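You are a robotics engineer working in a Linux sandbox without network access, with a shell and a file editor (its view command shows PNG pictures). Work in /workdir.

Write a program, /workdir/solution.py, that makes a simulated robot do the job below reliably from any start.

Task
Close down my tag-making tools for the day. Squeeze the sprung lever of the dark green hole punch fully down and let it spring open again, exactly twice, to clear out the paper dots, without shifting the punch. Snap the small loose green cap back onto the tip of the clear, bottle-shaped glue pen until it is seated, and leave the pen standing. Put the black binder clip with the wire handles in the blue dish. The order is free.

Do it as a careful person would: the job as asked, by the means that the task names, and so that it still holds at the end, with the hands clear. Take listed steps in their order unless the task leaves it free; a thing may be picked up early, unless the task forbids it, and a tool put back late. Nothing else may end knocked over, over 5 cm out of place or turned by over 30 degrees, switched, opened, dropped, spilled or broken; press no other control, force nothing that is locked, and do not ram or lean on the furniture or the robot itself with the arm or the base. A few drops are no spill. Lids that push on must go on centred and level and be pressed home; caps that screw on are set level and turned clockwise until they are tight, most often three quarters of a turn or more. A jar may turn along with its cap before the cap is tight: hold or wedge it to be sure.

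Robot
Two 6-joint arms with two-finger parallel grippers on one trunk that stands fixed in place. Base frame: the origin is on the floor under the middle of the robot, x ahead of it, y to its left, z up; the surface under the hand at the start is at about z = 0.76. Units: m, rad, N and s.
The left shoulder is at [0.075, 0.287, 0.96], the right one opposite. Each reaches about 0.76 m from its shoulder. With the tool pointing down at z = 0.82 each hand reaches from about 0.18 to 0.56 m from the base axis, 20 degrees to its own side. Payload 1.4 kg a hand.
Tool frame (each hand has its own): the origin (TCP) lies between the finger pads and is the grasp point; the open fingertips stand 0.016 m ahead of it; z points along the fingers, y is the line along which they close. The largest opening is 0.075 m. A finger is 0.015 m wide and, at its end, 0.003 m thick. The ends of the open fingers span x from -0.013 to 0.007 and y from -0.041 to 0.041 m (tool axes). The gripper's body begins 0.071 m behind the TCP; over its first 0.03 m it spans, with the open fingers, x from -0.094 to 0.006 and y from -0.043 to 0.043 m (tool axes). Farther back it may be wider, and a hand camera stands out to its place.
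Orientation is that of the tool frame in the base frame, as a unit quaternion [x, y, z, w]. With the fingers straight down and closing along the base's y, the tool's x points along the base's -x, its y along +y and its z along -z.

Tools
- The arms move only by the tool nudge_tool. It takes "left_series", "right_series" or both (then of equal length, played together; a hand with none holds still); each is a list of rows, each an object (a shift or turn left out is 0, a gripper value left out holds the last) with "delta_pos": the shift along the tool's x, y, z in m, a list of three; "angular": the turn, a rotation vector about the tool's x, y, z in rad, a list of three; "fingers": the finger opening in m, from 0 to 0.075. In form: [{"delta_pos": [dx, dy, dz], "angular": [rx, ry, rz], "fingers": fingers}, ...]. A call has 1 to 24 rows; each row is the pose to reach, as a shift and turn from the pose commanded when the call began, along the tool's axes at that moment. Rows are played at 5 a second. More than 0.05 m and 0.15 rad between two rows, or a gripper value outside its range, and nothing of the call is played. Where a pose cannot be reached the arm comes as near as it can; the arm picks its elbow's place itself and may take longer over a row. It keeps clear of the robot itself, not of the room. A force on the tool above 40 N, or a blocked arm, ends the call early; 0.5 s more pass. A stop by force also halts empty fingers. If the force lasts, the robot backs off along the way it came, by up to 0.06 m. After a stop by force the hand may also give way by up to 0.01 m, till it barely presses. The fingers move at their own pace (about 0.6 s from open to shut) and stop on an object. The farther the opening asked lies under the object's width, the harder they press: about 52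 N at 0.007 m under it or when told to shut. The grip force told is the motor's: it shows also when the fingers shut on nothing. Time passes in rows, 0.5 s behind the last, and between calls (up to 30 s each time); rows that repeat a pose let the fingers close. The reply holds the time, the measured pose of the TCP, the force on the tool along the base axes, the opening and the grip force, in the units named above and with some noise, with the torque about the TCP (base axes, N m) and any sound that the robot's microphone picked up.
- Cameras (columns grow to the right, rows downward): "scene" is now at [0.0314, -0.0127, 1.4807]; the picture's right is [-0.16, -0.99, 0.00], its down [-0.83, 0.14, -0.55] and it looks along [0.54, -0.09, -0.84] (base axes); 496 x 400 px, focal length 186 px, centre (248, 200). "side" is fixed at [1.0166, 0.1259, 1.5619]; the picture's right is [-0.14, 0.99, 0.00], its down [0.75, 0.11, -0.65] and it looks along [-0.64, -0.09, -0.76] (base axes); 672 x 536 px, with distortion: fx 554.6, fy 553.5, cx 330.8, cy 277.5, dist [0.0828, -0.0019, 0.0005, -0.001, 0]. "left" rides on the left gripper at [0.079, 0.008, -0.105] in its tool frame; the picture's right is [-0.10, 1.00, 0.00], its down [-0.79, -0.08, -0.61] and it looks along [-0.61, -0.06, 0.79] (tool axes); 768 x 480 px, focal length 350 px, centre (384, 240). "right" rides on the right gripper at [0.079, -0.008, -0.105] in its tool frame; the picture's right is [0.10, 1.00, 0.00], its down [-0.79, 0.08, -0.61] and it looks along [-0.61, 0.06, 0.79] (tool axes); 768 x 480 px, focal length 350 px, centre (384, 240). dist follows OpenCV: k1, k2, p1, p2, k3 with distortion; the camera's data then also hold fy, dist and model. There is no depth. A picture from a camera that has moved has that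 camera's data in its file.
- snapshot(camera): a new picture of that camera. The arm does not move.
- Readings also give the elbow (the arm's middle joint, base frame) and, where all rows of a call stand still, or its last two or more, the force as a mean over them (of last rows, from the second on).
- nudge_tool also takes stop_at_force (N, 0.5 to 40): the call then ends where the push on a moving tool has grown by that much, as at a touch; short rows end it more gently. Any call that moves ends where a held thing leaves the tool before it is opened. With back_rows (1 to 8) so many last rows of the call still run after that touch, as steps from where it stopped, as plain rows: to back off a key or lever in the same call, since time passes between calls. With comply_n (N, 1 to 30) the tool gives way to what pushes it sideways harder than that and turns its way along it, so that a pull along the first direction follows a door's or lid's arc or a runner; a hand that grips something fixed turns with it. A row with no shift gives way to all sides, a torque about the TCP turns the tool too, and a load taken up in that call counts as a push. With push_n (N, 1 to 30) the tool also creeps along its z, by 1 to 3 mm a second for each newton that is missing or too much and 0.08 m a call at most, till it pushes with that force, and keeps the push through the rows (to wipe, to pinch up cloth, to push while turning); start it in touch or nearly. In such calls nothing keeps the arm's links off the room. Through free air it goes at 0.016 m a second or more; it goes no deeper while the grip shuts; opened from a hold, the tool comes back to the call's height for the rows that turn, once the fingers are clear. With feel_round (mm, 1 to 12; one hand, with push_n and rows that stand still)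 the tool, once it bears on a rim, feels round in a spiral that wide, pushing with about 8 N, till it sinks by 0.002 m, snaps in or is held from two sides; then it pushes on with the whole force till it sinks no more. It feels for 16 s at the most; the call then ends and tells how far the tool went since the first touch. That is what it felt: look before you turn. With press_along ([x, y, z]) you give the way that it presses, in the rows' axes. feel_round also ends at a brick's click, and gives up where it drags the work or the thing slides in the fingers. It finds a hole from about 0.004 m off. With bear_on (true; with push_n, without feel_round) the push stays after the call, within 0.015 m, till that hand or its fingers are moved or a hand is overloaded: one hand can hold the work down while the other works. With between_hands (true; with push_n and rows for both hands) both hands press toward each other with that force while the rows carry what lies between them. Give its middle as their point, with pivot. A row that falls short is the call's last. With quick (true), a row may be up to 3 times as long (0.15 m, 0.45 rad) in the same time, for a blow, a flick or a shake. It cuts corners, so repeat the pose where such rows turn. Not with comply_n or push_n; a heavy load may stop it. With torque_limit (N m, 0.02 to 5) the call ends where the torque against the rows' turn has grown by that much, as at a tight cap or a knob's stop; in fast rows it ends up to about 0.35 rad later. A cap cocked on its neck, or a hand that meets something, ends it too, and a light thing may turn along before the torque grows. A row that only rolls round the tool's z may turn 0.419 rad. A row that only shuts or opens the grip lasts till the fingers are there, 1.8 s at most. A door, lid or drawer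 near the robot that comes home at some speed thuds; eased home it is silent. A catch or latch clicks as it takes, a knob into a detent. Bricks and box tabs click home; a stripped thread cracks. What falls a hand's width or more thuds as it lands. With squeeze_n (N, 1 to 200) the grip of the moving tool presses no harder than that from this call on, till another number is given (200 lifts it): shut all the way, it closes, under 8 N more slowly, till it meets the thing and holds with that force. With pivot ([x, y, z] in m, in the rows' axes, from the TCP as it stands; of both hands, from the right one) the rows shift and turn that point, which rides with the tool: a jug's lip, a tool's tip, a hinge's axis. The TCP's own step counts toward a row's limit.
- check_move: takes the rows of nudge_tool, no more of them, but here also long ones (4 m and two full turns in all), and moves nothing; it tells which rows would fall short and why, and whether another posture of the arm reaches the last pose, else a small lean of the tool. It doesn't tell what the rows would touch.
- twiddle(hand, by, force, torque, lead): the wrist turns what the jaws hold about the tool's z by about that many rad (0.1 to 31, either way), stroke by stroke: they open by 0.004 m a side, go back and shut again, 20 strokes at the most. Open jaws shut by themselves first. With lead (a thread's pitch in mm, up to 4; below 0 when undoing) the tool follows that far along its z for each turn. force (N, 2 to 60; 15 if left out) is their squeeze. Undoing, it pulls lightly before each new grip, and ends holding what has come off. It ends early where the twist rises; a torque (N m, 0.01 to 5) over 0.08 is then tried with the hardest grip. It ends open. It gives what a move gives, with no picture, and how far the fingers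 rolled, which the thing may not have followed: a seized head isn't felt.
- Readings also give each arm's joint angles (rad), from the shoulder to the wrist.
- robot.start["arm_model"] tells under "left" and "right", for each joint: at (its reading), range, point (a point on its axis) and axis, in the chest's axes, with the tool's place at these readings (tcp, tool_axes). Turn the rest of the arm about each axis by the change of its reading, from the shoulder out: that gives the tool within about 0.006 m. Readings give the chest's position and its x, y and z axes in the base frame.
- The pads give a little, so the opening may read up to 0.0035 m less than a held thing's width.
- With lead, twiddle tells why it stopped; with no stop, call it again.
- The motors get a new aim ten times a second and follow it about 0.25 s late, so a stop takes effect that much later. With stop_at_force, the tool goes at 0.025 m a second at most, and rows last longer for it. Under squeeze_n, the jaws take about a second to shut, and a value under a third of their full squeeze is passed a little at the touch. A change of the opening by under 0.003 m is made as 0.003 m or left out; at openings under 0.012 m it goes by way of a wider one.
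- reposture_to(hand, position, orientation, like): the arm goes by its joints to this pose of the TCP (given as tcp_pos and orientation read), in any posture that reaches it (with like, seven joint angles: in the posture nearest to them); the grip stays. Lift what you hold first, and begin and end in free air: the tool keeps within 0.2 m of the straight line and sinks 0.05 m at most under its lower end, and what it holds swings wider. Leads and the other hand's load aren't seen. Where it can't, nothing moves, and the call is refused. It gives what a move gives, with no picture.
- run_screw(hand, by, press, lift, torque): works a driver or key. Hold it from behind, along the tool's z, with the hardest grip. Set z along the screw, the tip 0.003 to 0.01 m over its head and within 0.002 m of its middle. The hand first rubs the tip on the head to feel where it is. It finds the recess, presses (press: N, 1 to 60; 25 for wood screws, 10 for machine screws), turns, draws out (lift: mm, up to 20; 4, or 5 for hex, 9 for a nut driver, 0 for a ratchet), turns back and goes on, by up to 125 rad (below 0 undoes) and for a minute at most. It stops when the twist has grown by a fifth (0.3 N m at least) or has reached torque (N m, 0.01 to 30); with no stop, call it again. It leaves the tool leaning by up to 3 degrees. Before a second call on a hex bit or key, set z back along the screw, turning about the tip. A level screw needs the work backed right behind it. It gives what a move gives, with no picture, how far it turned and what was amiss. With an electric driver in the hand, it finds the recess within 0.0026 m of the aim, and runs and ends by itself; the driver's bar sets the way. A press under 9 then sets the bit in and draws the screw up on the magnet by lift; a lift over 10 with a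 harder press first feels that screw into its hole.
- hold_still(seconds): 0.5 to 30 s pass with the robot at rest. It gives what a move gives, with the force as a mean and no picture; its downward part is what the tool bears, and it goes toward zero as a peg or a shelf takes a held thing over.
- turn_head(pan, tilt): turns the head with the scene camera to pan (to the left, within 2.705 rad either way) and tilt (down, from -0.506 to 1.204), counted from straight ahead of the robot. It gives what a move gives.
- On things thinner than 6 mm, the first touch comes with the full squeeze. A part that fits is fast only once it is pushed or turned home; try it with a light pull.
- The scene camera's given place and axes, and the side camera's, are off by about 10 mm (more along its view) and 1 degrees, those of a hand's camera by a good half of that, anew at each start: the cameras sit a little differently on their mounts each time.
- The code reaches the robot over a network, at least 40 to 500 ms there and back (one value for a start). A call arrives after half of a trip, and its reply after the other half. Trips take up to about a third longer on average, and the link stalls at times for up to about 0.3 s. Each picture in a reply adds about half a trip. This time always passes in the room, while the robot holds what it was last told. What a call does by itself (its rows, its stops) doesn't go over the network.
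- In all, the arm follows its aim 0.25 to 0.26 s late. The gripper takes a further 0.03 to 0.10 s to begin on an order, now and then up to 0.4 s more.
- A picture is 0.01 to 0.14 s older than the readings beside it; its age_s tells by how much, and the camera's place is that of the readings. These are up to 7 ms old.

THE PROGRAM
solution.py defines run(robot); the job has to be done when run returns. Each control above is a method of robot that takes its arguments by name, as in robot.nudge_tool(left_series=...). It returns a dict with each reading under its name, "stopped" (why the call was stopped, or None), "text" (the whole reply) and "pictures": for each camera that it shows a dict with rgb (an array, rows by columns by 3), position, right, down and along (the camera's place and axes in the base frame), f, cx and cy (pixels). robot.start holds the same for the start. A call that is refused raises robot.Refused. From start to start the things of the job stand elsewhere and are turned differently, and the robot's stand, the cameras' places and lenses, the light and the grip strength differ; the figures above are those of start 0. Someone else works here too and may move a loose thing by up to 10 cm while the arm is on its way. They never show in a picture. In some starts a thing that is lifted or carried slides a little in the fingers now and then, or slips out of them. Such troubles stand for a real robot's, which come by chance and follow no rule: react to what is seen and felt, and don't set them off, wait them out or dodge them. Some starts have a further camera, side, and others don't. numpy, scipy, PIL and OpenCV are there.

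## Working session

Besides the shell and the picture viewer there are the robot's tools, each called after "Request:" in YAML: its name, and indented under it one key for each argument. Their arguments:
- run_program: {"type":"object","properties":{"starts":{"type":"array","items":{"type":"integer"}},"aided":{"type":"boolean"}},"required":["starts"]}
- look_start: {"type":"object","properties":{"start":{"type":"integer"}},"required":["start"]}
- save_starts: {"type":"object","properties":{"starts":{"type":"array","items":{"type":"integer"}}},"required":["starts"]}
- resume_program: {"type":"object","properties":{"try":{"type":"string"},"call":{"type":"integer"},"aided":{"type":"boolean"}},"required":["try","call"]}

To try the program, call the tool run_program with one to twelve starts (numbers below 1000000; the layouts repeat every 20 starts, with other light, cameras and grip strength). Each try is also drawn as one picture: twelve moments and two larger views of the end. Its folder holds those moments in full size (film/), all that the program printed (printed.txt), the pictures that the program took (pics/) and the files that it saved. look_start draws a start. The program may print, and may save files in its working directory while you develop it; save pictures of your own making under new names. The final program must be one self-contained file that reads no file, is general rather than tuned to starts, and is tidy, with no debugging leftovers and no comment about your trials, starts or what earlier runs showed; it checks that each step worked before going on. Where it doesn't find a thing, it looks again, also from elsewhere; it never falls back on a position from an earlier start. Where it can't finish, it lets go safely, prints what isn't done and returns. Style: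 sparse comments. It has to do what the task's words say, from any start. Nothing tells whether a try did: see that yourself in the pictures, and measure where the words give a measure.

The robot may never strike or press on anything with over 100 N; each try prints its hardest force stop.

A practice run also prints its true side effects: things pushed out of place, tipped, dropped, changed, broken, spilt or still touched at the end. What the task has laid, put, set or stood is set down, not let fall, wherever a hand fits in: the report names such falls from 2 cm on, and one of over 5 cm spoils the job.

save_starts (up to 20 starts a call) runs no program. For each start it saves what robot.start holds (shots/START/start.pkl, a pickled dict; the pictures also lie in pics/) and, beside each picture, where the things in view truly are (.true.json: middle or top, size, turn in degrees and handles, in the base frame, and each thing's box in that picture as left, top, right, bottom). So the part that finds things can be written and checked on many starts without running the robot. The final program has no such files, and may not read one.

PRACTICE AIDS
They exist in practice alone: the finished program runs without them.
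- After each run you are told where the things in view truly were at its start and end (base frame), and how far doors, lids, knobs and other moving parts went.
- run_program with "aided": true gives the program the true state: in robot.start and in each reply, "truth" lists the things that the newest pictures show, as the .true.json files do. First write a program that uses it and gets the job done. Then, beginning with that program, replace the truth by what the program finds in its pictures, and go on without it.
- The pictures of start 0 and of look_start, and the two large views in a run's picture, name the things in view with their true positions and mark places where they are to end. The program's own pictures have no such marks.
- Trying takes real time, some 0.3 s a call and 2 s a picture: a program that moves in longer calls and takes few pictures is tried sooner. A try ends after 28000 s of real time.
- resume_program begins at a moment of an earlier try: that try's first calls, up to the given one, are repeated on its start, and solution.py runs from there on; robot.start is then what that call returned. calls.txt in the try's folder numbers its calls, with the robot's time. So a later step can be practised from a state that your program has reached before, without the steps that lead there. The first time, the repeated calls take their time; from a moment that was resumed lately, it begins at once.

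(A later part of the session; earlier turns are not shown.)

Request:
run_program:
  starts: [35,13]
  aided: true

```text
start 35: the program ran to its end; ended at 159 s after 107 calls; force stops 0; side effects: none; picture: runs/020_start35/film.png
truly, at the start (base frame, m): punch lever middle [0.57, -0.15, 0.81], turned to -0.0 degrees (shut 0.0, open 22.0); glue pen middle [0.42, -0.022, 0.817], turned 6.0 degrees; binder clip middle [0.451, 0.147, 0.768], turned 57.0 degrees; blue sorting dish middle [0.623, 0.196, 0.776], turned -10.0 degrees; cap of the glue pen middle [0.55, 0.08, 0.769], turned -90.0 degrees
truly, at the end (base frame, m): punch lever middle [0.574, -0.15, 0.81], turned to -0.0 degrees (shut 0.0, open 22.0); glue pen middle [0.42, -0.022, 0.817], turned 6.0 degrees; binder clip middle [0.451, 0.147, 0.768], turned 57.0 degrees; blue sorting dish middle [0.623, 0.196, 0.776], turned -10.0 degrees
truly, parts that move: punch lever turns from 0 (shut) to 22 (open) degrees: -0 at the start, -0 to 22 on the way, -0 at the end; blue side tab of the game carton turns from -5 (shut) to 150 (open) degrees: -0 at the start, -0 to -0 on the way, -0 at the end; barcode flap of the game carton turns from -5 (shut) to 150 (open) degrees: -0 at the start, -0 to -0 on the way, -0 at the end; stapler arm turns from 0 (shut) to 7 (open) degrees: -0 at the start, -0 to -0 on the way, -0 at the end; staple magazine turns from 0 (shut) to 4 (open) degrees: -0 at the start, -0 to -0 on the way, -0 at the end

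start 13: the program ran to its end; ended at 154 s after 111 calls; force stops 0; side effects: none; picture: runs/020_start13/film.png
truly, at the start (base frame, m): punch lever middle [0.297, -0.226, 0.81], turned to -0.0 degrees (shut 0.0, open 22.0); glue pen middle [0.385, -0.194, 0.817], turned 170.0 degrees; binder clip middle [0.503, 0.148, 0.768], turned -91.0 degrees; blue sorting dish middle [0.643, 0.127, 0.776], turned 49.0 degrees; one-hole punch middle [0.286, -0.216, 0.78], turned -135.0 degrees; cap of the glue pen middle [0.445, -0.049, 0.769], turned -135.0 degrees; stapler arm middle [0.426, -0.394, 0.774], turned to -0.0 degrees (shut 0.0, open 7.0); staple magazine middle [0.408, -0.408, 0.774], turned to -0.0 degrees (shut 0.0, open 4.0); cream hang card with a checked header middle [0.547, -0.27, 0.762], turned -130.0 degrees; rose-gold stapler middle [0.402, -0.417, 0.774], turned -32.0 degrees; plain white card middle [0.573, -0.279, 0.76], turned -142.0 degrees; brown kraft card middle [0.439, -0.424, 0.76], turned -101.0 degrees; blue side tab of the game carton middle [0.626, -0.175, 0.772], turned to -0.0 degrees (shut -5.0, open 150.0); aged tan card middle [0.512, -0.391, 0.761], turned -180.0 degrees; strip of tape backing middle [0.52, -0.416, 0.762], its own corners [[0.522, -0.402, 0.763], [0.51, -0.427, 0.762], [0.517, -0.432, 0.762], [0.528, -0.404, 0.763]], 100% lying open; windmill postage stamp middle [0.622, -0.301, 0.762], turned -131.0 degrees
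truly, at the end (base frame, m): punch lever middle [0.298, -0.226, 0.81], turned to -0.0 degrees (shut 0.0, open 22.0); glue pen middle [0.385, -0.194, 0.817], turned 170.0 degrees; binder clip middle [0.503, 0.148, 0.768], turned -91.0 degrees; blue sorting dish middle [0.643, 0.127, 0.776], turned 49.0 degrees; strip of white gauze middle [0.187, -0.513, 0.761], its own corners [[0.221, -0.447, 0.761], [0.124, -0.556, 0.76], [0.152, -0.579, 0.76], [0.248, -0.469, 0.762]], 96% lying open; rose-gold stapler middle [0.402, -0.417, 0.774], turned -32.0 degrees; staple magazine middle [0.408, -0.408, 0.774], turned to -0.0 degrees (shut 0.0, open 4.0); pale yellow card middle [0.421, -0.531, 0.76], turned -141.0 degrees; stapler arm middle [0.426, -0.394, 0.774], turned to -0.0 degrees (shut 0.0, open 7.0); art brush middle [0.315, -0.647, 0.765], turned -45.0 degrees; brown kraft card middle [0.439, -0.424, 0.76], turned -101.0 degrees; cut-out tea card middle [0.452, -0.59, 0.764], turned -149.0 degrees; narrow dust flap of the white box middle [0.518, -0.551, 0.81], turned to -0.0 degrees (shut 155.0, open 0.0); open white scrap box middle [0.477, -0.601, 0.782], turned -139.0 degrees; piece of inked corrugated board middle [0.515, -0.522, 0.762], turned -135.0 degrees; one-hole punch middle [0.287, -0.216, 0.78], turned -135.0 degrees
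truly, parts that move: punch lever turns from 0 (shut) to 22 (open) degrees: -0 at the start, -0 to 22 on the way, -0 at the end; stapler arm turns from 0 (shut) to 7 (open) degrees: -0 at the start, -0 to -0 on the way, -0 at the end; staple magazine turns from 0 (shut) to 4 (open) degrees: -0 at the start, -0 to -0 on the way, -0 at the end; blue side tab of the game carton turns from -5 (shut) to 150 (open) degrees: -0 at the start, -0 to -0 on the way, -0 at the end; narrow dust flap of the white box turns from 155 (shut) to 0 (open) degrees: -0 at the start, -0 to -0 on the way, -0 at the end; barcode flap of the game carton turns from -5 (shut) to 150 (open) degrees: -0 at the start, -0 to -0 on the way, -0 at the end
```

```bash
cd /workdir && for s in 35 13; do grep -h "TLEV\|REPLY\|AGAIN" runs/020_start$s/notes.txt | sed "s/'kind.*'angle/angle/" | cut -c1-150 | head -24; done
```

```text
[46]   TLEV 1.1 2.8 [{'centre': [0.571, -0.15, 0.808], 'moves': 'turns', 'axis': [0.0, 1.0, 0.0], 'pivot': [0.519, -0.15, 0.794], 'now': 2.1, 'shut_op
[47]   TLEV 2.1 5.6 [{'centre': [0.571, -0.15, 0.808], 'moves': 'turns', 'axis': [0.0, 1.0, 0.0], 'pivot': [0.519, -0.15, 0.794], 'now': 2.0, 'shut_op
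[52]   TLEV 18.2 16.5 [{'centre': [0.573, -0.15, 0.795], 'moves': 'turns', 'axis': [0.0, 1.0, 0.0], 'pivot': [0.519, -0.15, 0.794], 'now': 15.8, 'shut
[53]   TLEV 21.2 18.9 [{'centre': [0.573, -0.15, 0.793], 'moves': 'turns', 'axis': [0.0, 1.0, 0.0], 'pivot': [0.519, -0.15, 0.794], 'now': 18.3, 'shut
[54]   TLEV 24.9 21.2 [{'centre': [0.573, -0.15, 0.79], 'moves': 'turns', 'axis': [0.0, 1.0, 0.0], 'pivot': [0.519, -0.15, 0.794], 'now': 20.9, 'shut_
[55] REPLY ['heard: thud']
[55]   TLEV 27.2 23.5 [{'centre': [0.573, -0.15, 0.789], 'moves': 'turns', 'axis': [0.0, 1.0, 0.0], 'pivot': [0.519, -0.15, 0.794], 'now': 22.0, 'shut
[56] REPLY ['stopped in row 2 (right hand): the arm was blocked (hand on something outside); the commanded pose is now the measured one']
[79]   TLEV 2.9 2.2 [{'centre': [0.573, -0.15, 0.807], 'moves': 'turns', 'axis': [0.0, 1.0, 0.0], 'pivot': [0.521, -0.15, 0.794], 'now': 2.9, 'shut_op
[80]   TLEV 3.3 5.1 [{'centre': [0.573, -0.15, 0.807], 'moves': 'turns', 'axis': [0.0, 1.0, 0.0], 'pivot': [0.521, -0.15, 0.794], 'now': 3.2, 'shut_op
[85]   TLEV 18.2 16.5 [{'centre': [0.575, -0.15, 0.795], 'moves': 'turns', 'axis': [0.0, 1.0, 0.0], 'pivot': [0.521, -0.15, 0.794], 'now': 16.3, 'shut
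[86]   TLEV 20.6 19.1 [{'centre': [0.575, -0.15, 0.793], 'moves': 'turns', 'axis': [0.0, 1.0, 0.0], 'pivot': [0.521, -0.15, 0.794], 'now': 18.4, 'shut
[87] REPLY ['heard: thud']
[87]   TLEV 25.4 21.2 [{'centre': [0.575, -0.15, 0.79], 'moves': 'turns', 'axis': [0.0, 1.0, 0.0], 'pivot': [0.521, -0.15, 0.794], 'now': 20.9, 'shut_
[88] REPLY ['stopped in row 2 (right hand): the arm was blocked (hand on something outside); the commanded pose is now the measured one']
[36] REPLY ["right hand would fall short: row 8 (row 8: the arm would meet the robot's body; short by 0.018 m and 0.052 rad; no clear posture reaches 
[38] REPLY ["right hand would fall short: row 8 (row 8: the arm would meet the robot's body; short by 0.018 m and 0.052 rad; no clear posture reaches 
[39] REPLY ["right hand would fall short: row 8 (row 8: the arm would meet the robot's body; short by 0.054 m and 0.175 rad; no clear posture reaches 
[51]   TLEV 1.2 3.6 [{'centre': [0.298, -0.227, 0.808], 'moves': 'turns', 'axis': [0.71, 0.71, 0.0], 'pivot': [0.261, -0.19, 0.794], 'now': 2.3, 'shut
[52]   TLEV 2.9 6.5 [{'centre': [0.298, -0.227, 0.806], 'moves': 'turns', 'axis': [0.71, 0.71, 0.0], 'pivot': [0.261, -0.19, 0.794], 'now': 3.8, 'shut
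[59]   TLEV 19.0 21.5 [{'centre': [0.299, -0.228, 0.792], 'moves': 'turns', 'axis': [0.71, 0.71, 0.0], 'pivot': [0.261, -0.19, 0.794], 'now': 19.0, 's
[60]   TLEV 21.2 23.8 [{'centre': [0.299, -0.228, 0.791], 'moves': 'turns', 'axis': [0.71, 0.71, 0.0], 'pivot': [0.261, -0.19, 0.794], 'now': 20.6, 's
[61] REPLY ['heard: thud']
[61]   TLEV 24.2 25.7 [{'centre': [0.299, -0.228, 0.789], 'moves': 'turns', 'axis': [0.71, 0.71, 0.0], 'pivot': [0.261, -0.19, 0.794], 'now': 22.0, 's
[62]   TLEV 25.0 27.3 [{'centre': [0.299, -0.228, 0.789], 'moves': 'turns', 'axis': [0.71, 0.71, 0.0], 'pivot': [0.261, -0.19, 0.794], 'now': 22.0, 's
[63]   TLEV 25.6 29.1 [{'centre': [0.299, -0.228, 0.789], 'moves': 'turns', 'axis': [0.71, 0.71, 0.0], 'pivot': [0.261, -0.19, 0.794], 'now': 22.0, 's
[64]   TLEV 25.6 31.7 [{'centre': [0.299, -0.228, 0.789], 'moves': 'turns', 'axis': [0.71, 0.71, 0.0], 'pivot': [0.261, -0.19, 0.794], 'now': 22.0, 's
[77]   TLEV 1.2 3.8 [{'centre': [0.298, -0.227, 0.808], 'moves': 'turns', 'axis': [0.71, 0.71, 0.0], 'pivot': [0.261, -0.19, 0.794], 'now': 2.1, 'shut
[78]   TLEV 2.0 7.6 [{'centre': [0.298, -0.227, 0.807], 'moves': 'turns', 'axis': [0.71, 0.71, 0.0], 'pivot': [0.261, -0.19, 0.794], 'now': 3.1, 'shut
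[85]   TLEV 19.0 21.6 [{'centre': [0.299, -0.228, 0.792], 'moves': 'turns', 'axis': [0.71, 0.71, 0.0], 'pivot': [0.261, -0.19, 0.794], 'now': 18.8, 's
[86] REPLY ['heard: thud']
[86]   TLEV 21.8 23.3 [{'centre': [0.299, -0.228, 0.79], 'moves': 'turns', 'axis': [0.71, 0.71, 0.0], 'pivot': [0.261, -0.19, 0.794], 'now': 20.9, 'sh
[87]   TLEV 24.3 24.8 [{'centre': [0.299, -0.228, 0.789], 'moves': 'turns', 'axis': [0.71, 0.71, 0.0], 'pivot': [0.261, -0.19, 0.794], 'now': 22.0, 's
[88]   TLEV 25.1 26.0 [{'centre': [0.299, -0.228, 0.789], 'moves': 'turns', 'axis': [0.71, 0.71, 0.0], 'pivot': [0.261, -0.19, 0.794], 'now': 22.0, 's
[89]   TLEV 25.5 27.8 [{'centre': [0.299, -0.228, 0.789], 'moves': 'turns', 'axis': [0.71, 0.71, 0.0], 'pivot': [0.261, -0.19, 0.794], 'now': 22.0, 's
[90]   TLEV 25.6 30.0 [{'centre': [0.299, -0.228, 0.789], 'moves': 'turns', 'axis': [0.7, 0.71, 0.0], 'pivot': [0.261, -0.19, 0.794], 'now': 22.0, 'sh
```

```bash
cd /workdir && wc -l src/*.py && cat build.sh && cat src/e_job.py
```

```text
  146 src/a_geom.py
  330 src/b_calib.py
  198 src/c_things.py
  239 src/d_arm.py
  691 src/e_job.py
 1604 total
#!/bin/bash
# ./build.sh final | ./build.sh [extra files]
cd /workdir
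if [ "$1" = final ]; then cat src/*.py | grep -v '#D$' > solution.py; else cat src/*.py "$@" > solution.py; fi
python3 -m py_compile solution.py
# ---------------------------------------------------------------- the job

# Where a hand looks from: heading towards the other arm, radius, height, lean, twist.
SWEEP = [(0.75, 0.27, 0.23, 0.0, 0.0), (1.0, 0.33, 0.2, 0.15, -0.45), (0.95, 0.46, 0.19, 0.45, 0.1),
         (0.6, 0.47, 0.19, 0.5, 0.5), (0.5, 0.36, 0.21, 0.15, 0.55), (0.3, 0.38, 0.22, 0.3, -0.1),
         (0.25, 0.5, 0.19, 0.5, -0.3), (-0.1, 0.47, 0.2, 0.4, 0.3)]
TWISTS = (0, -0.3, 0.3, -0.6, 0.6, -0.9, 0.9, -1.25, 1.25)
PINCH = 0.0055
TRAVEL = np.radians(22)


@lru_cache
def skin(width):
    """Points on and in the fingers, and on and in the rest of a hand."""
    t = np.linspace(0, 1, 8)[:, None, None]
    i, j = np.triu_indices(8, 1)
    parts = [(part[i] + t * (part[j] - part[i])).reshape(-1, 3) for part in gripper(width)]
    return np.vstack(parts[:2]), np.vstack(parts[2:])


def lean_of(R):
    return np.arctan2(-R[2, 0], -R[2, 2])


class Job:
    def __init__(self, robot):
        self.rig = Rig(robot)
        self.arms = list(self.rig.arms.values())
        self.places, self.last, self.trusted = {}, {}, set()
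        self.carried, self.shifted, self.strokes = None, False, 0

    # ------------------------------------------------------------ looking

    def sweep(self, arm):
        self.take_up(arm)
        views = []
        for inward, radius, height, lean, twist in SWEEP:
            heading = -arm.side * inward
            R = attitude(heading - arm.side * twist, lean)
            arm.travel(spot(arm.foot + radius * flat(heading), height), R)
            views.append(self.rig.look(arm))
        return views

    def survey(self):
        survey = self.rig.survey
        for arm in self.arms:
            self.sweep(arm)
            survey.measure_tips(arm.hand, arm.read("width"))
        survey.polish()
        for view in survey.views:
            self.rig.mask(view)
        note("links", [v.links for v in survey.views], [b.tips is not None for b in survey.bodies.values()])  #D
        for thing in (CAP, PEN, PUNCH, CLIP, DISH):
            self.spot_in(thing, survey.views)

    def surveyed(self):
        return any(view.pinned for view in self.rig.survey.views)

    def forget(self, thing):
        self.places = {shape: place for shape, place in self.places.items() if shape.name != thing.name}
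        self.trusted &= set(self.places)

    def spot_in(self, thing, views):
        """Finds a thing in these views, however it lies."""
        self.forget(thing)
        found = [(*shape.find(views), shape) for shape in SHAPES if shape.name == thing.name]
        score, place, shape = max(found, key=lambda f: f[0] * (f[1] is not None))
        note("find", thing.name, SHAPES.index(shape), [round(f[0], 2) for f in found], place)  #D
        if place is None:
            return False
        self.places[shape] = self.last[thing.name] = pen_axis(views, place)[0] if shape is PEN else place
        return True

    def view_of(self, arm, place, height=0.0, twist=0.0):
        """A picture of a place, from above everything."""
        heading = arm.heading(place)
        target = spot(arm.foot + np.clip(arm.distance(place), 0.26, 0.85) * flat(heading), height)
        for turned in heading + twist * np.array([1, 0.5, 0]):
            for slant, back in ((0.6, 0.3), (0.75, 0.33), (0.9, 0.38), (1.05, 0.46), (0.42, 0.3), (0.2, 0.3)):
                R = attitude(turned, slant - 0.37)
                p = target - (back - height) * (flat(turned) * np.sin(slant) - UP * np.cos(slant)) - R @ arm.body.lens
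                p[2] = max(p[2], HIGH + 0.018)
                if arm.reaches(p, R):
                    self.take_up(arm).travel(p, R)
                    return self.rig.look(arm)
        raise Trouble("a place is out of the hand's sight")

    def handiest(self, place):
        """The arm to look at a place with: the one that is at work, if it holds something."""
        return min(self.arms, key=lambda arm: abs(arm.distance(place) - 0.45) - bool(arm.held))

    def take_up(self, arm):
        self.rig.other(arm).park()
        return arm

    def seek(self, thing):
        """Looks for a thing round its last place, then all over the table."""
        last = self.last.get(thing.name, np.array([0.45, 0, 0]))
        arm = self.handiest(last)
        views = [self.view_of(arm, last + shift * flat(arm.heading(last)), twist=twist)
                 for shift, twist in ((0, -0.6), (-0.06, 0), (0.04, 0.6))]
        for further in ([arm] if arm.held else [arm, self.rig.other(arm)]) + [None]:
            if self.spot_in(thing, views):
                return
            if further:
                views += self.sweep(further)
        raise Trouble(f"the {thing.name} is nowhere to be seen")

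    def shape_of(self, thing):
        """The shape that a thing has as it lies now."""
        if not any(shape.name == thing.name for shape in self.places):
            self.seek(thing)
        return next(shape for shape in self.places if shape.name == thing.name)

    def place_of(self, thing):
        shape = self.shape_of(thing)
        return self.places[shape]

    def still_there(self, shape, view):
        """False if the picture shows that a thing has left its place."""
        last = self.places[shape]
        before, seen = shape.judge([view], last)
        if shape in self.trusted or seen < 0.1:
            note("  BLIND", shape.name)  #D
            return True
        place = shape.fit([view], last)
        score = shape.judge([view], place)[0]
        note("  check", shape.name, round(score, 2), round(seen, 2), ((place - last) * 1000).round(1), round(before, 2))  #D
        return score > 0.8 * shape.enough and (shape.alike(place, last) or before > 0.75 * score)

    def has_moved(self, shape):
        """Finds a thing anew after a doubtful picture. If it has stayed put, such pictures no longer count."""
        before = self.places[shape]
        self.seek(shape)
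        if shape in self.places and shape.alike(self.places[shape], before):
            self.trusted.add(shape)
            return False
        return True

    def expect(self, shape, arm):
        """A picture that shows a thing in its place."""
        view = self.rig.look(arm)
        if not self.still_there(shape, view):
            self.has_moved(shape)
            raise Again(f"the {shape.name} did not show in its place")
        return view

    def mind_pen(self, arm, p):
        """Makes sure of the pen's place before the hand comes down near it."""
        if PEN in self.places and norm(self.places[PEN][:2] - p[:2]) < 0.24:
            if not self.still_there(PEN, self.view_of(arm, self.places[PEN])) and self.has_moved(PEN):
                raise Again("the glue pen was moved")
        self.take_up(arm)

    # ------------------------------------------------------------ planning

    def room(self, arm, poses, width, spare):
        """How near the hand, with its camera's line of sight, comes to the table and to other things."""
        fingers, rest = skin(width)
        whole = np.vstack([rest, fingers, np.linspace(arm.body.lens, TIP, 12), arm.cargo])
        least = 1.0
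        for p, R, *_ in poses:
            points = p + whole @ R.T
            least = min(least, points[:len(rest), 2].min() - TABLE)
            for shape, place in self.places.items():
                near = points[:len(rest)] if shape is spare else points
                for along, radius, height in shape.bulk:
                    out = np.linalg.norm(near[:, :2] - place[:2] - along * flat(place[2])[:2], axis=1) - radius
                    least = min(least, np.hypot(np.maximum(out, 0), np.maximum(near[:, 2] - TABLE - height, 0)).min())
        return least

    def stance(self, arm, options, width, spare, limit=np.inf, force=5):
        """Of (cost, p, R, ...) poses, the cheapest that the hand can come down to."""
        best = None
        for cost, p, R, *more in sorted(options, key=lambda option: option[0]):
            if cost >= limit:
                break
            room = self.room(arm, [(p, R)], width, spare)
            if room < 0.005 or cost + 60 * max(0.025 - room, 0) >= limit:
                continue
            q, miss = arm.joints(p, R, 0.06)
            if miss > 5e-4 or not arm.reaches(p + 0.02 * UP, R):
                continue
            cost += 0.6 * (not arm.reaches(p + 0.015 * flat(arm.heading(p)), R))
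            room = min(room, self.room(arm, map(arm.body.tool, arm.ascent(q)), width, spare))
            cost += 60 * max(0.025 - room, 0)
            if room > 0.005 and cost < limit and self.take_up(arm).allowed(q, force):
                best, limit = (cost, p, R, *more), cost
        return best

    @staticmethod
    def twists(arm, target, lean, point, twists=TWISTS):
        """Poses of one lean that bring a point of the tool to the target."""
        for twist in twists:
            R = attitude(arm.heading(target) + twist, lean)
            yield 0.6 * abs(twist), target - R @ point, R

    def free_spots(self, near, distances, radius):
        """Bare bits of table round a place, clear of all things that aren't at that place."""
        ring = radius * np.vstack([CIRCLE, CIRCLE / 2])
        others = [(spot(place) + along * flat(place[2]), size) for shape, place in self.places.items()
                  for along, size, _ in shape.bulk if norm(place[:2] - near[:2]) > 0.01]
        for distance in distances:
            for angle in np.arange(12 if distance else 1) * np.pi / 6:
                p = spot(near) + distance * flat(angle)
                if all(norm(p - middle) > size + radius for middle, size in others):
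                    if any(view.bareness(p + ring) > 0.9 for view in self.rig.survey.views):
                        yield p

    # ------------------------------------------------------------ taking up and putting back

    def lift(self, arm, shape, cargo):
        """Takes note of what the shut fingers hold, as points in the tool frame, and raises it."""
        p, R = arm.pose()
        arm.held, arm.cargo, self.carried = arm.read("width"), cargo, (arm, shape, p, R)
        self.forget(shape)
        arm.move(p + 0.03 * UP, R, pace=0.015)

    def set_down(self, arm, p, R):
        """Puts what the hand holds on the table, with the tool above p."""
        p = spot(p, 0.0005 - (arm.cargo @ R[2]).min())
        arm.travel(p + 0.025 * UP, R)
        arm.move(p + 0.004 * UP, R, pace=0.008)
        arm.settle(p, R, aside=0.003, tries=5)
        self.last[self.carried[1].name], self.carried = p, None
        arm.release(arm.held + 0.02)
        arm.move(p + 0.03 * UP, R, pace=0.012)
        arm.rise()

    def clear_hands(self):
        """Puts back what is still held; what was lost will be sought under the hand."""
        if self.carried:
            arm, shape, p, R = self.carried
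            try:
                if arm.held:
                    self.set_down(arm, p, R)
            finally:
                if self.carried and not arm.held:
                    self.last[shape.name], self.carried = arm.pose(TIP)[0], None

    # ------------------------------------------------------------ the cap

    def plan_cap(self, cap, spare):
        pen = spot(self.places[PEN], COLLAR + PINCH)
        best = (np.inf, None, None)
        for lean in (0.42, 0.32, 0.52, 0.2, 0.62, 0.72, 0.8):
            for arm in self.arms:
                cost = 2.5 * abs(lean - 0.4) + 2 * max(arm.distance(cap), arm.distance(pen))
                pick = self.stance(arm, self.twists(arm, cap, lean, TIP), 0.035, spare, best[0] - cost)
                put = pick and self.stance(arm, self.twists(arm, pen, lean, TIP), 0.035, PEN, best[0] - cost - pick[0], 20)
                if put:
                    best = (cost + pick[0] + put[0], arm, pick[2])
        if best[1] is None:
            raise Trouble("no hand can bring the cap to the pen")
        note("plan cap", best[0], best[1].hand, best[2][:, 2])  #D
        return best[1:]

    def close_in(self, arm, shape, R, height):
        """Comes down over the cap, looking at it again and again, and shuts the fingers at this height."""
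        self.mind_pen(arm, self.places[shape])
        arm.travel(spot(self.places[shape], height + 0.07) - R @ TIP, R, 0.035)
        views = []
        for above in (0.07, 0.025, 0.004):
            arm.move(spot(self.places[shape], height + above) - R @ TIP, R, pace=0.012)
            views.append(self.expect(shape, arm))
            self.places[shape] = shape.fit(views, self.places[shape])
        arm.settle(spot(self.places[shape], height), R, TIP)
        if not 0.007 < arm.grip() < 0.017:
            self.miss(arm, shape, 0.035)

    def miss(self, arm, shape, width):
        arm.fingers(width)
        arm.rise(pace=0.015)
        self.forget(shape)
        raise Again(f"the fingers missed the {shape.name}")

    def held_cap(self, arm, view, rim, axes):
        """Where the cap's rim is in the tool frame; None if it doesn't show as it should."""
        p, R = arm.body.holder(view)
        patch = Patch(view, CAP, p + R @ rim, R @ axes)
        across = np.cross([0, 1, 0], rim - arm.body.lens)
        steps = np.c_[[0, 1, 0], across / norm(across)]

        def score(shift):
            return patch.score(p + R @ (rim + steps @ shift), R @ axes)[0]

        still = np.zeros(2)
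        shift = climb(score, still, np.full(2, 0.002))
        note("  held", round(score(shift), 2), (shift * 1000).round(1), arm.read("width"), round(score(still), 2))  #D
        if score(shift) < 0.5:
            return None
        doubtful = score(shift) < 0.8 and score(still) > 0.7 * score(shift)
        return rim if doubtful else rim + steps @ shift

    def pick_cap(self, shape):
        base = shape.points[:, 2].min()
        arm, R = self.plan_cap(spot(self.places[shape], base + PINCH), PEN if shape is CAP_ON_PEN else CAP)
        self.close_in(arm, shape, R, base + PINCH)
        p, R = arm.pose()
        rim = self.held_cap(arm, self.rig.look(arm), R.T @ (spot(self.places[shape], base) - p) * [1, 0, 1], R.T)
        if rim is None:
            self.miss(arm, shape, 0.035)
        self.rig.snapped = False
        self.lift(arm, shape, rim + CAP.points @ R)
        return arm, rim, R.T

    def aim_cap(self, arm, rim, axes, R):
        """Lines the cap up over the nozzle by sight. Gives the rim and the pen's axis as the arm reckons it."""
        pen, axis, first = self.places[PEN], spot(self.places[PEN]), rim
        for _ in range(3):
            arm.settle(axis + (NOZZLE + 0.006) * UP, R, rim, up=0.002)
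            view = self.rig.look(arm)
            rim = self.held_cap(arm, view, rim, axes)
< truncated lines 326-401 >
            if lowered:
                break
        return self.seek(PEN)

    def cap_pen(self):
        self.place_of(PEN)
        shape = self.shape_of(CAP)
        if shape is LYING_CAP:
            return self.stand_cap()
        arm, rim, axes = self.pick_cap(shape)
        for _ in range(3):
            self.seat_cap(arm, rim, axes)
            if self.rig.snapped:
                self.places[CAP_ON_PEN] = self.last[CAP.name] = self.places[PEN]
                self.carried = None
                arm.release(0.04)
                p, R = arm.pose()
                arm.move(p + 0.04 * UP, R, pace=0.012)
                return arm.rise()
        raise Again("the cap did not snap on")

    def stand_cap(self):
        """Stands the lying cap on its rim, or else lays it so that this can be done next."""
        cap = self.places[LYING_CAP]
        wide, ahead = TWISTS + (-1.6, 1.6, -1.95, 1.95), TWISTS[:3]
        ways = [(np.pi, 0.8, -0.42, wide), (np.pi, 0.7, -0.5, wide), (0, -0.45, 0.8, wide)]
        ways += [(end, lean, lean, twists) for lean in (0.4, 0.15, 0.65) for end, twists in ((np.pi, ahead), (0, wide[-2:]))]
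        for (end, before, after, twists), arm in product(ways, sorted(self.arms, key=lambda arm: arm.distance(cap))):
            R = attitude(cap[2] + end, before)
            if not self.stance(arm, [(0, spot(cap, 0.0045) - R @ TIP, R)], 0.035, LYING_CAP):
                continue
            options = [(cost + 5 * norm(free - spot(cap)), p, R2) for free in self.free_spots(cap, (0, 0.05, 0.1, 0.15), 0.025)
                       for cost, p, R2 in self.twists(arm, free + 0.006 * UP, after, TIP, twists)
                       if before != after or 0.38 < arm.distance(free) < 0.5]
            put = self.stance(arm, options, 0.035, LYING_CAP)
            if put:
                note("plan stand", arm.hand, end, before, after, put[0], put[1])  #D
                self.close_in(arm, LYING_CAP, R, 0.0045)
                (p, R), (origin, axes) = arm.pose(), Shape.pose(self.places[LYING_CAP])
                self.lift(arm, LYING_CAP, (origin + LYING_CAP.points @ axes.T - p) @ R)
                return self.set_down(arm, *put[1:])
        raise Trouble("the cap lies where no hand can stand it up")

    def pen_capped(self):
        """Whether the cap has snapped and shows on the pen, which may have shifted under it."""
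        if not (self.rig.snapped and CAP_ON_PEN in self.places):
            return False
        last = self.places[CAP_ON_PEN]
        view = self.view_of(self.handiest(last), last, COLLAR)
        place = CAP_ON_PEN.fit([view], last, 0.005)
        score, seen = CAP_ON_PEN.judge([view], place)
        note("  capped", round(score, 2), round(seen, 2), ((place - last) * 1000).round(1))  #D
        if score > 0.55 and seen > 0.5:
            self.places[CAP_ON_PEN] = place
        else:
            self.seek(CAP)
        if CAP_ON_PEN in self.places:
            self.places[PEN] = self.places[CAP_ON_PEN]
        return CAP_ON_PEN in self.places

    # ------------------------------------------------------------ the clip

    def plan_clip(self, arm, limit=np.inf):
        """How to take the clip by its two ends, best with the lean that it takes to reach the dish."""
        clip, options = self.places[CLIP], []
        needed = np.interp(arm.distance(self.places[DISH]), (0.47, 0.66), (0, 0.8))
        leans = (0.45, 0.35, 0.2, 0.05, -0.15, -0.35, 0.55, 0.65, 0.75, 0.82)
        for end, skew, lean, bank in product((0, np.pi), np.arange(-5, 6) * 0.15, leans, (0, -0.1, 0.1, -0.2, 0.2)):
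            heading = clip[2] + end + skew
            twist = abs(wrap(heading - arm.heading(clip)))
            if twist < 2.1:
                R = turn(bank * flat(heading)) @ attitude(heading, lean)
                target = spot(clip, 0.006 + 0.016 * abs(bank)) - 0.001 * flat(clip[2])
                cost = 2 * abs(skew) + 2 * skew ** 2 + 4 * abs(bank) + abs(lean - 0.45) + 2 * max(needed - lean, 0)
                options.append((cost + 0.2 * twist, target - R @ TIP, R))
        return self.stance(arm, options, 0.055, CLIP, limit)

    def shift_pen(self, taker):
        """Sets the pen a little aside by its cap, once, to make room for the hand that takes the clip."""
        if CAP_ON_PEN not in self.places or self.shifted:
            raise Trouble("no hand can get at the clip")
        pen, clip, best = self.places[PEN], spot(self.places[CLIP]), (np.inf, None)
        arm, R = self.plan_cap(spot(pen, COLLAR + PINCH), PEN)
        for free in sorted(self.free_spots(pen, [0.036], 0.018), key=lambda free: -norm(free - clip))[:4]:
            self.places[PEN] = free * [1, 1, 0]
            pick = arm.reaches(free + COLLAR * UP - R @ TIP, R) and self.plan_clip(taker, best[0])
            best = (pick[0], free - spot(pen)) if pick else best
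        self.places[PEN], shift = pen, best[1]
        if shift is None:
            raise Trouble("no hand can get at the clip")
        note("plan shift", arm.hand, best)  #D
        self.close_in(arm, CAP_ON_PEN, R, COLLAR + PINCH)
        p, R = arm.pose()
        self.shifted = True
        arm.move(p + 0.01 * UP, R, pace=0.005)
        arm.move(p + shift + 0.008 * UP, R, pace=0.008)
        arm.settle(p + shift + 0.003 * UP, R, aside=0.002, up=0.002, tries=4)
        arm.settle(p + shift, R, aside=0.002, tries=4)
        self.places[PEN] = self.places[CAP_ON_PEN] = self.places[CAP_ON_PEN] + (arm.pose()[0] - p) * [1, 1, 0]
        arm.fingers(0.04)
        arm.move(p + shift + 0.04 * UP, R, pace=0.012)
        arm.rise()

    def plan_drop(self, arm, middle, lean):
        """A pose that holds the clip, whose middle is given in the tool frame, on the dish's floor."""
        dish, options = spot(self.places[DISH]), []
        for short in (0, 0.008, 0.016):
            for new in np.clip(lean + np.arange(-1, 9) * 0.15, -0.2, 0.82):
                for cost, p, R in self.twists(arm, dish - short * flat(arm.heading(dish)), new, middle):
                    points = p + arm.cargo @ R.T - dish
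                    out = np.linalg.norm(points[:, :2], axis=1)
                    floor = np.interp(out, (0.022, 0.036, 0.046, 0.054), (0.004, 0.01, 0.021, 0.033))
                    options.append((cost + 1.5 * abs(new - lean) + 40 * short, p + UP * np.max(floor - points[:, 2]), R))
        return self.stance(arm, options, 0.045, DISH)

    def pick_clip(self, arm, p, R):
        """Takes up the clip, and gives its middle in the tool frame."""
        self.mind_pen(arm, p)
        arm.travel(p + 0.07 * UP, R, 0.055)
        for above in (0.07, 0.025):
            arm.move(p + above * UP, R)
            self.expect(CLIP, arm)
        arm.settle(p + 0.025 * UP, R, aside=0.002, up=0.005)
        arm.move(p + 0.003 * UP, R, pace=0.01)
        arm.settle(p, R, aside=0.0015, up=0.0015)
        width = arm.grip()
        note("  clip width", width)  #D
        if not 0.026 < width < 0.04:
            self.miss(arm, CLIP, 0.055)
        (p, R), clip = arm.pose(), self.places[CLIP]
        body = R.T @ (spot(clip) - p) * [1, 0, 1]
        heading = np.arctan2(-R[0, 1], R[1, 1])
        axes = R.T @ turn(UP * (heading + np.pi * (np.cos(heading - clip[2]) < 0)))
        self.lift(arm, CLIP, body + np.vstack([CLIP.points, block(6, 12, 42, 7, 9)]) @ axes.T)
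        return body + axes @ (0.008, 0, 0)

    def carry(self, arm, p, R):
        """Carries low over the table where the way is clear, else high."""
        here, facing = arm.pose()
        path = arm.line(np.r_[here[:2], max(here[2], p[2])], facing, arm.q())
        path += arm.line(p, R, path[-1])
        poses = [arm.body.tool(q) for q in path]
        if all(pose[0][2] > p[2] - 0.002 for pose in poses) and self.room(arm, poses, 0.035, DISH) > 0.025:
            note("  low")  #D
            if arm.follow(path, pace=0.025):
                raise Again(f"the {arm.hand} arm was stopped on its way")
        else:
            arm.travel(p, R)

    def stow_clip(self):
        dish, _ = self.place_of(DISH), self.place_of(CLIP)
        arm = min(self.arms, key=lambda arm: arm.distance(dish))
        pick = self.plan_clip(arm)
        if pick is None:
            return self.shift_pen(arm)
        note("plan clip", pick[0], pick[2][:, 2])  #D
        middle = self.pick_clip(arm, *pick[1:])
        for _ in range(3):
            drop = self.plan_drop(arm, middle, lean_of(pick[2]))
            if drop is None:
                raise Trouble("the dish is out of reach")
            _, p, R = drop
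            note("plan drop", drop[0], R[:, 2], p - spot(self.places[DISH]))  #D
            self.carry(arm, p + 0.044 * UP, R)
            if self.still_there(DISH, self.rig.look(arm)):
                arm.settle(p + 0.04 * UP, R, aside=0.004, up=0.006, tries=3)
                arm.move(p + 0.004 * UP, R, pace=0.012)
                arm.settle(p, R, aside=0.003, up=0.002, tries=3)
                note("  clip width", arm.read("width"))  #D
                if self.still_there(DISH, self.rig.look(arm)):
                    self.last[CLIP.name], self.carried = self.places[DISH], None
                    arm.release(0.045)
                    arm.move(p + 0.05 * UP, R, pace=0.015)
                    return arm.rise()
            self.seek(DISH)
        raise Trouble("the dish is not where it was seen")

    def clip_stowed(self):
        dish = self.place_of(DISH)
        if CLIP in self.places:
            return norm(self.places[CLIP][:2] - dish[:2]) < 0.035
        arm = self.handiest(dish)
        view = self.view_of(arm, dish)
        if not self.still_there(DISH, view):
            self.seek(DISH)
            dish = self.places[DISH]
            view = self.view_of(self.handiest(dish), dish)
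        inside, outline = (cv2.convexHull(np.round(view.project(spot(dish) + points)).astype(np.int32))
                           for points in (lathe((33, 52)), CLIP.points))
        mask = cv2.fillConvexPoly(np.zeros_like(view.clear), inside, 255) & view.clear
        black = np.sum(view.paints["black"][mask > 0] > 127) / cv2.contourArea(outline)
        note("  black in dish", round(black, 2))  #D
        return black > 0.35

    # ------------------------------------------------------------ the punch

    def paddle(self, angle):
        """The point of the lever that the fingers press, with the lever turned down by this angle."""
        p, R = Shape.pose(self.places[PUNCH])
        return p + R @ ([-0.036, 0, 0.034] + turn([0, angle, 0]) @ [0.078, 0, 0.0266])

    def lever_angle(self, arm):
        p, R = Shape.pose(self.places[PUNCH])
        x, _, z = R.T @ (arm.pose(TOE)[0] - p) - [-0.036, 0, 0.034]
        return np.arctan2(0.0266, 0.078) - np.arctan2(z, x)

    def plan_punch(self):
        self.place_of(PUNCH)
        target, best = self.paddle(TRAVEL), None
        for arm in sorted(self.arms, key=lambda arm: arm.distance(target)):
            options = [(cost + 2 * abs(lean - 0.3) + 3 * arm.distance(target), p, R, arm)
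                       for lean in (0.3, 0.15, 0, 0.45, 0.6) for cost, p, R in self.twists(arm, target, lean, TOE)]
            best = self.stance(arm, options, 0.03, PUNCH, best[0] if best else np.inf, 42) or best
        if best is None:
            raise Trouble("no hand can get at the punch")
        note("plan punch", best[0], best[3].hand, best[2][:, 2])  #D
        return best[3], best[2]

    def stroke(self, arm, R):
        """Presses the lever to its stop and lets it up again; tells whether it was fully down."""
        def aim(angle, force):
            return arm.bearing(arm.body.joints(self.paddle(angle) - R @ TOE, R, arm.q())[0], force, TOE)

        arm.fingers(0.0)
        arm.settle(self.paddle(0) + 0.003 * UP, R, TOE, 0.0012, 0.002)
        angle, force, stopped = 0.0, 0.0, False
        for _ in range(24):
            ahead = np.clip(TRAVEL + 0.02 - angle, 0, 0.035)
            stopped = arm.glide([aim(angle + ahead, force + (2.5 if force < 24 else 1.5))])
            if stopped:
                break
            angle, force = self.lever_angle(arm), arm.push(TOE)
            note("  lever", np.degrees(angle).round(1), round(force, 1), arm.read("force"), ((arm.pose(TOE)[0] - self.paddle(angle)) * 1000).round(1))  #D
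            home = angle > TRAVEL + 0.02 and force > 30
            if home or force > 33 or arm.read("force")[2] > 35 or (angle > 0.5 * TRAVEL and force < 6):
                break
        shares = [] if stopped else [0.8, 0.6, 0.4, 0.2, 0]
        arm.glide([aim(share * min(angle, TRAVEL), share * 0.75 * force) for share in shares] + [aim(-0.05, 0)], 0.012)
        arm.move(self.paddle(0) + 0.02 * UP - R @ TOE, R, pace=0.012)
        return force > 15 and angle > TRAVEL - (0.12 if force > 28 else 0.02)

    def work_punch(self):
        arm, R = self.plan_punch()
        self.mind_pen(arm, self.places[PUNCH])
        arm.travel(self.paddle(0) + 0.06 * UP - R @ TOE, R, 0.05)
        self.expect(PUNCH, arm)
        arm.move(self.paddle(0) + 0.016 * UP - R @ TOE, R, pace=0.012)
        while self.strokes < 2:
            self.expect(PUNCH, arm)
            if not self.stroke(arm, R):
                self.forget(PUNCH)
                raise Again("the lever did not go fully down")
            self.strokes += 1
            if arm.unsure:
                break
            arm.fingers(0.05)
        arm.rise()

    def punched(self):
        return self.strokes == 2

    # ------------------------------------------------------------ the whole

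    def attempt(self, step, done):
        """Works at a step till it is seen to be done; gives what is amiss if it is not."""
        amiss = "it did not work out"
        for tries_left in range(6, -1, -1):
            try:
                self.clear_hands()
                if done():
                    return None
                if tries_left:
                    step()
            except Again as trouble:
                note("AGAIN", trouble)  #D
                amiss = str(trouble)
            except Trouble as trouble:
                note("TROUBLE", trouble)  #D
                return str(trouble)
        return amiss

    def withdraw(self):
        for move in [self.clear_hands] + [arm.park for arm in self.arms]:
            try:
                move()
            except Trouble as trouble:
                print(f"The hands may not be clear: {trouble}.")


def run(robot):
    job = Job(robot)
    steps = {"capping the glue pen": (job.cap_pen, job.pen_capped),
             "putting the clip in the dish": (job.stow_clip, job.clip_stowed),
             "working the punch twice": (job.work_punch, job.punched)}
    amiss = dict.fromkeys(steps, job.attempt(job.survey, job.surveyed))
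    if job.surveyed():
        for _ in range(2):
            amiss = {name: job.attempt(*step) for name, step in steps.items()}
    job.withdraw()
    for name, why in amiss.items():
        if why:
            print(f"Not done: {name} ({why}).")
```

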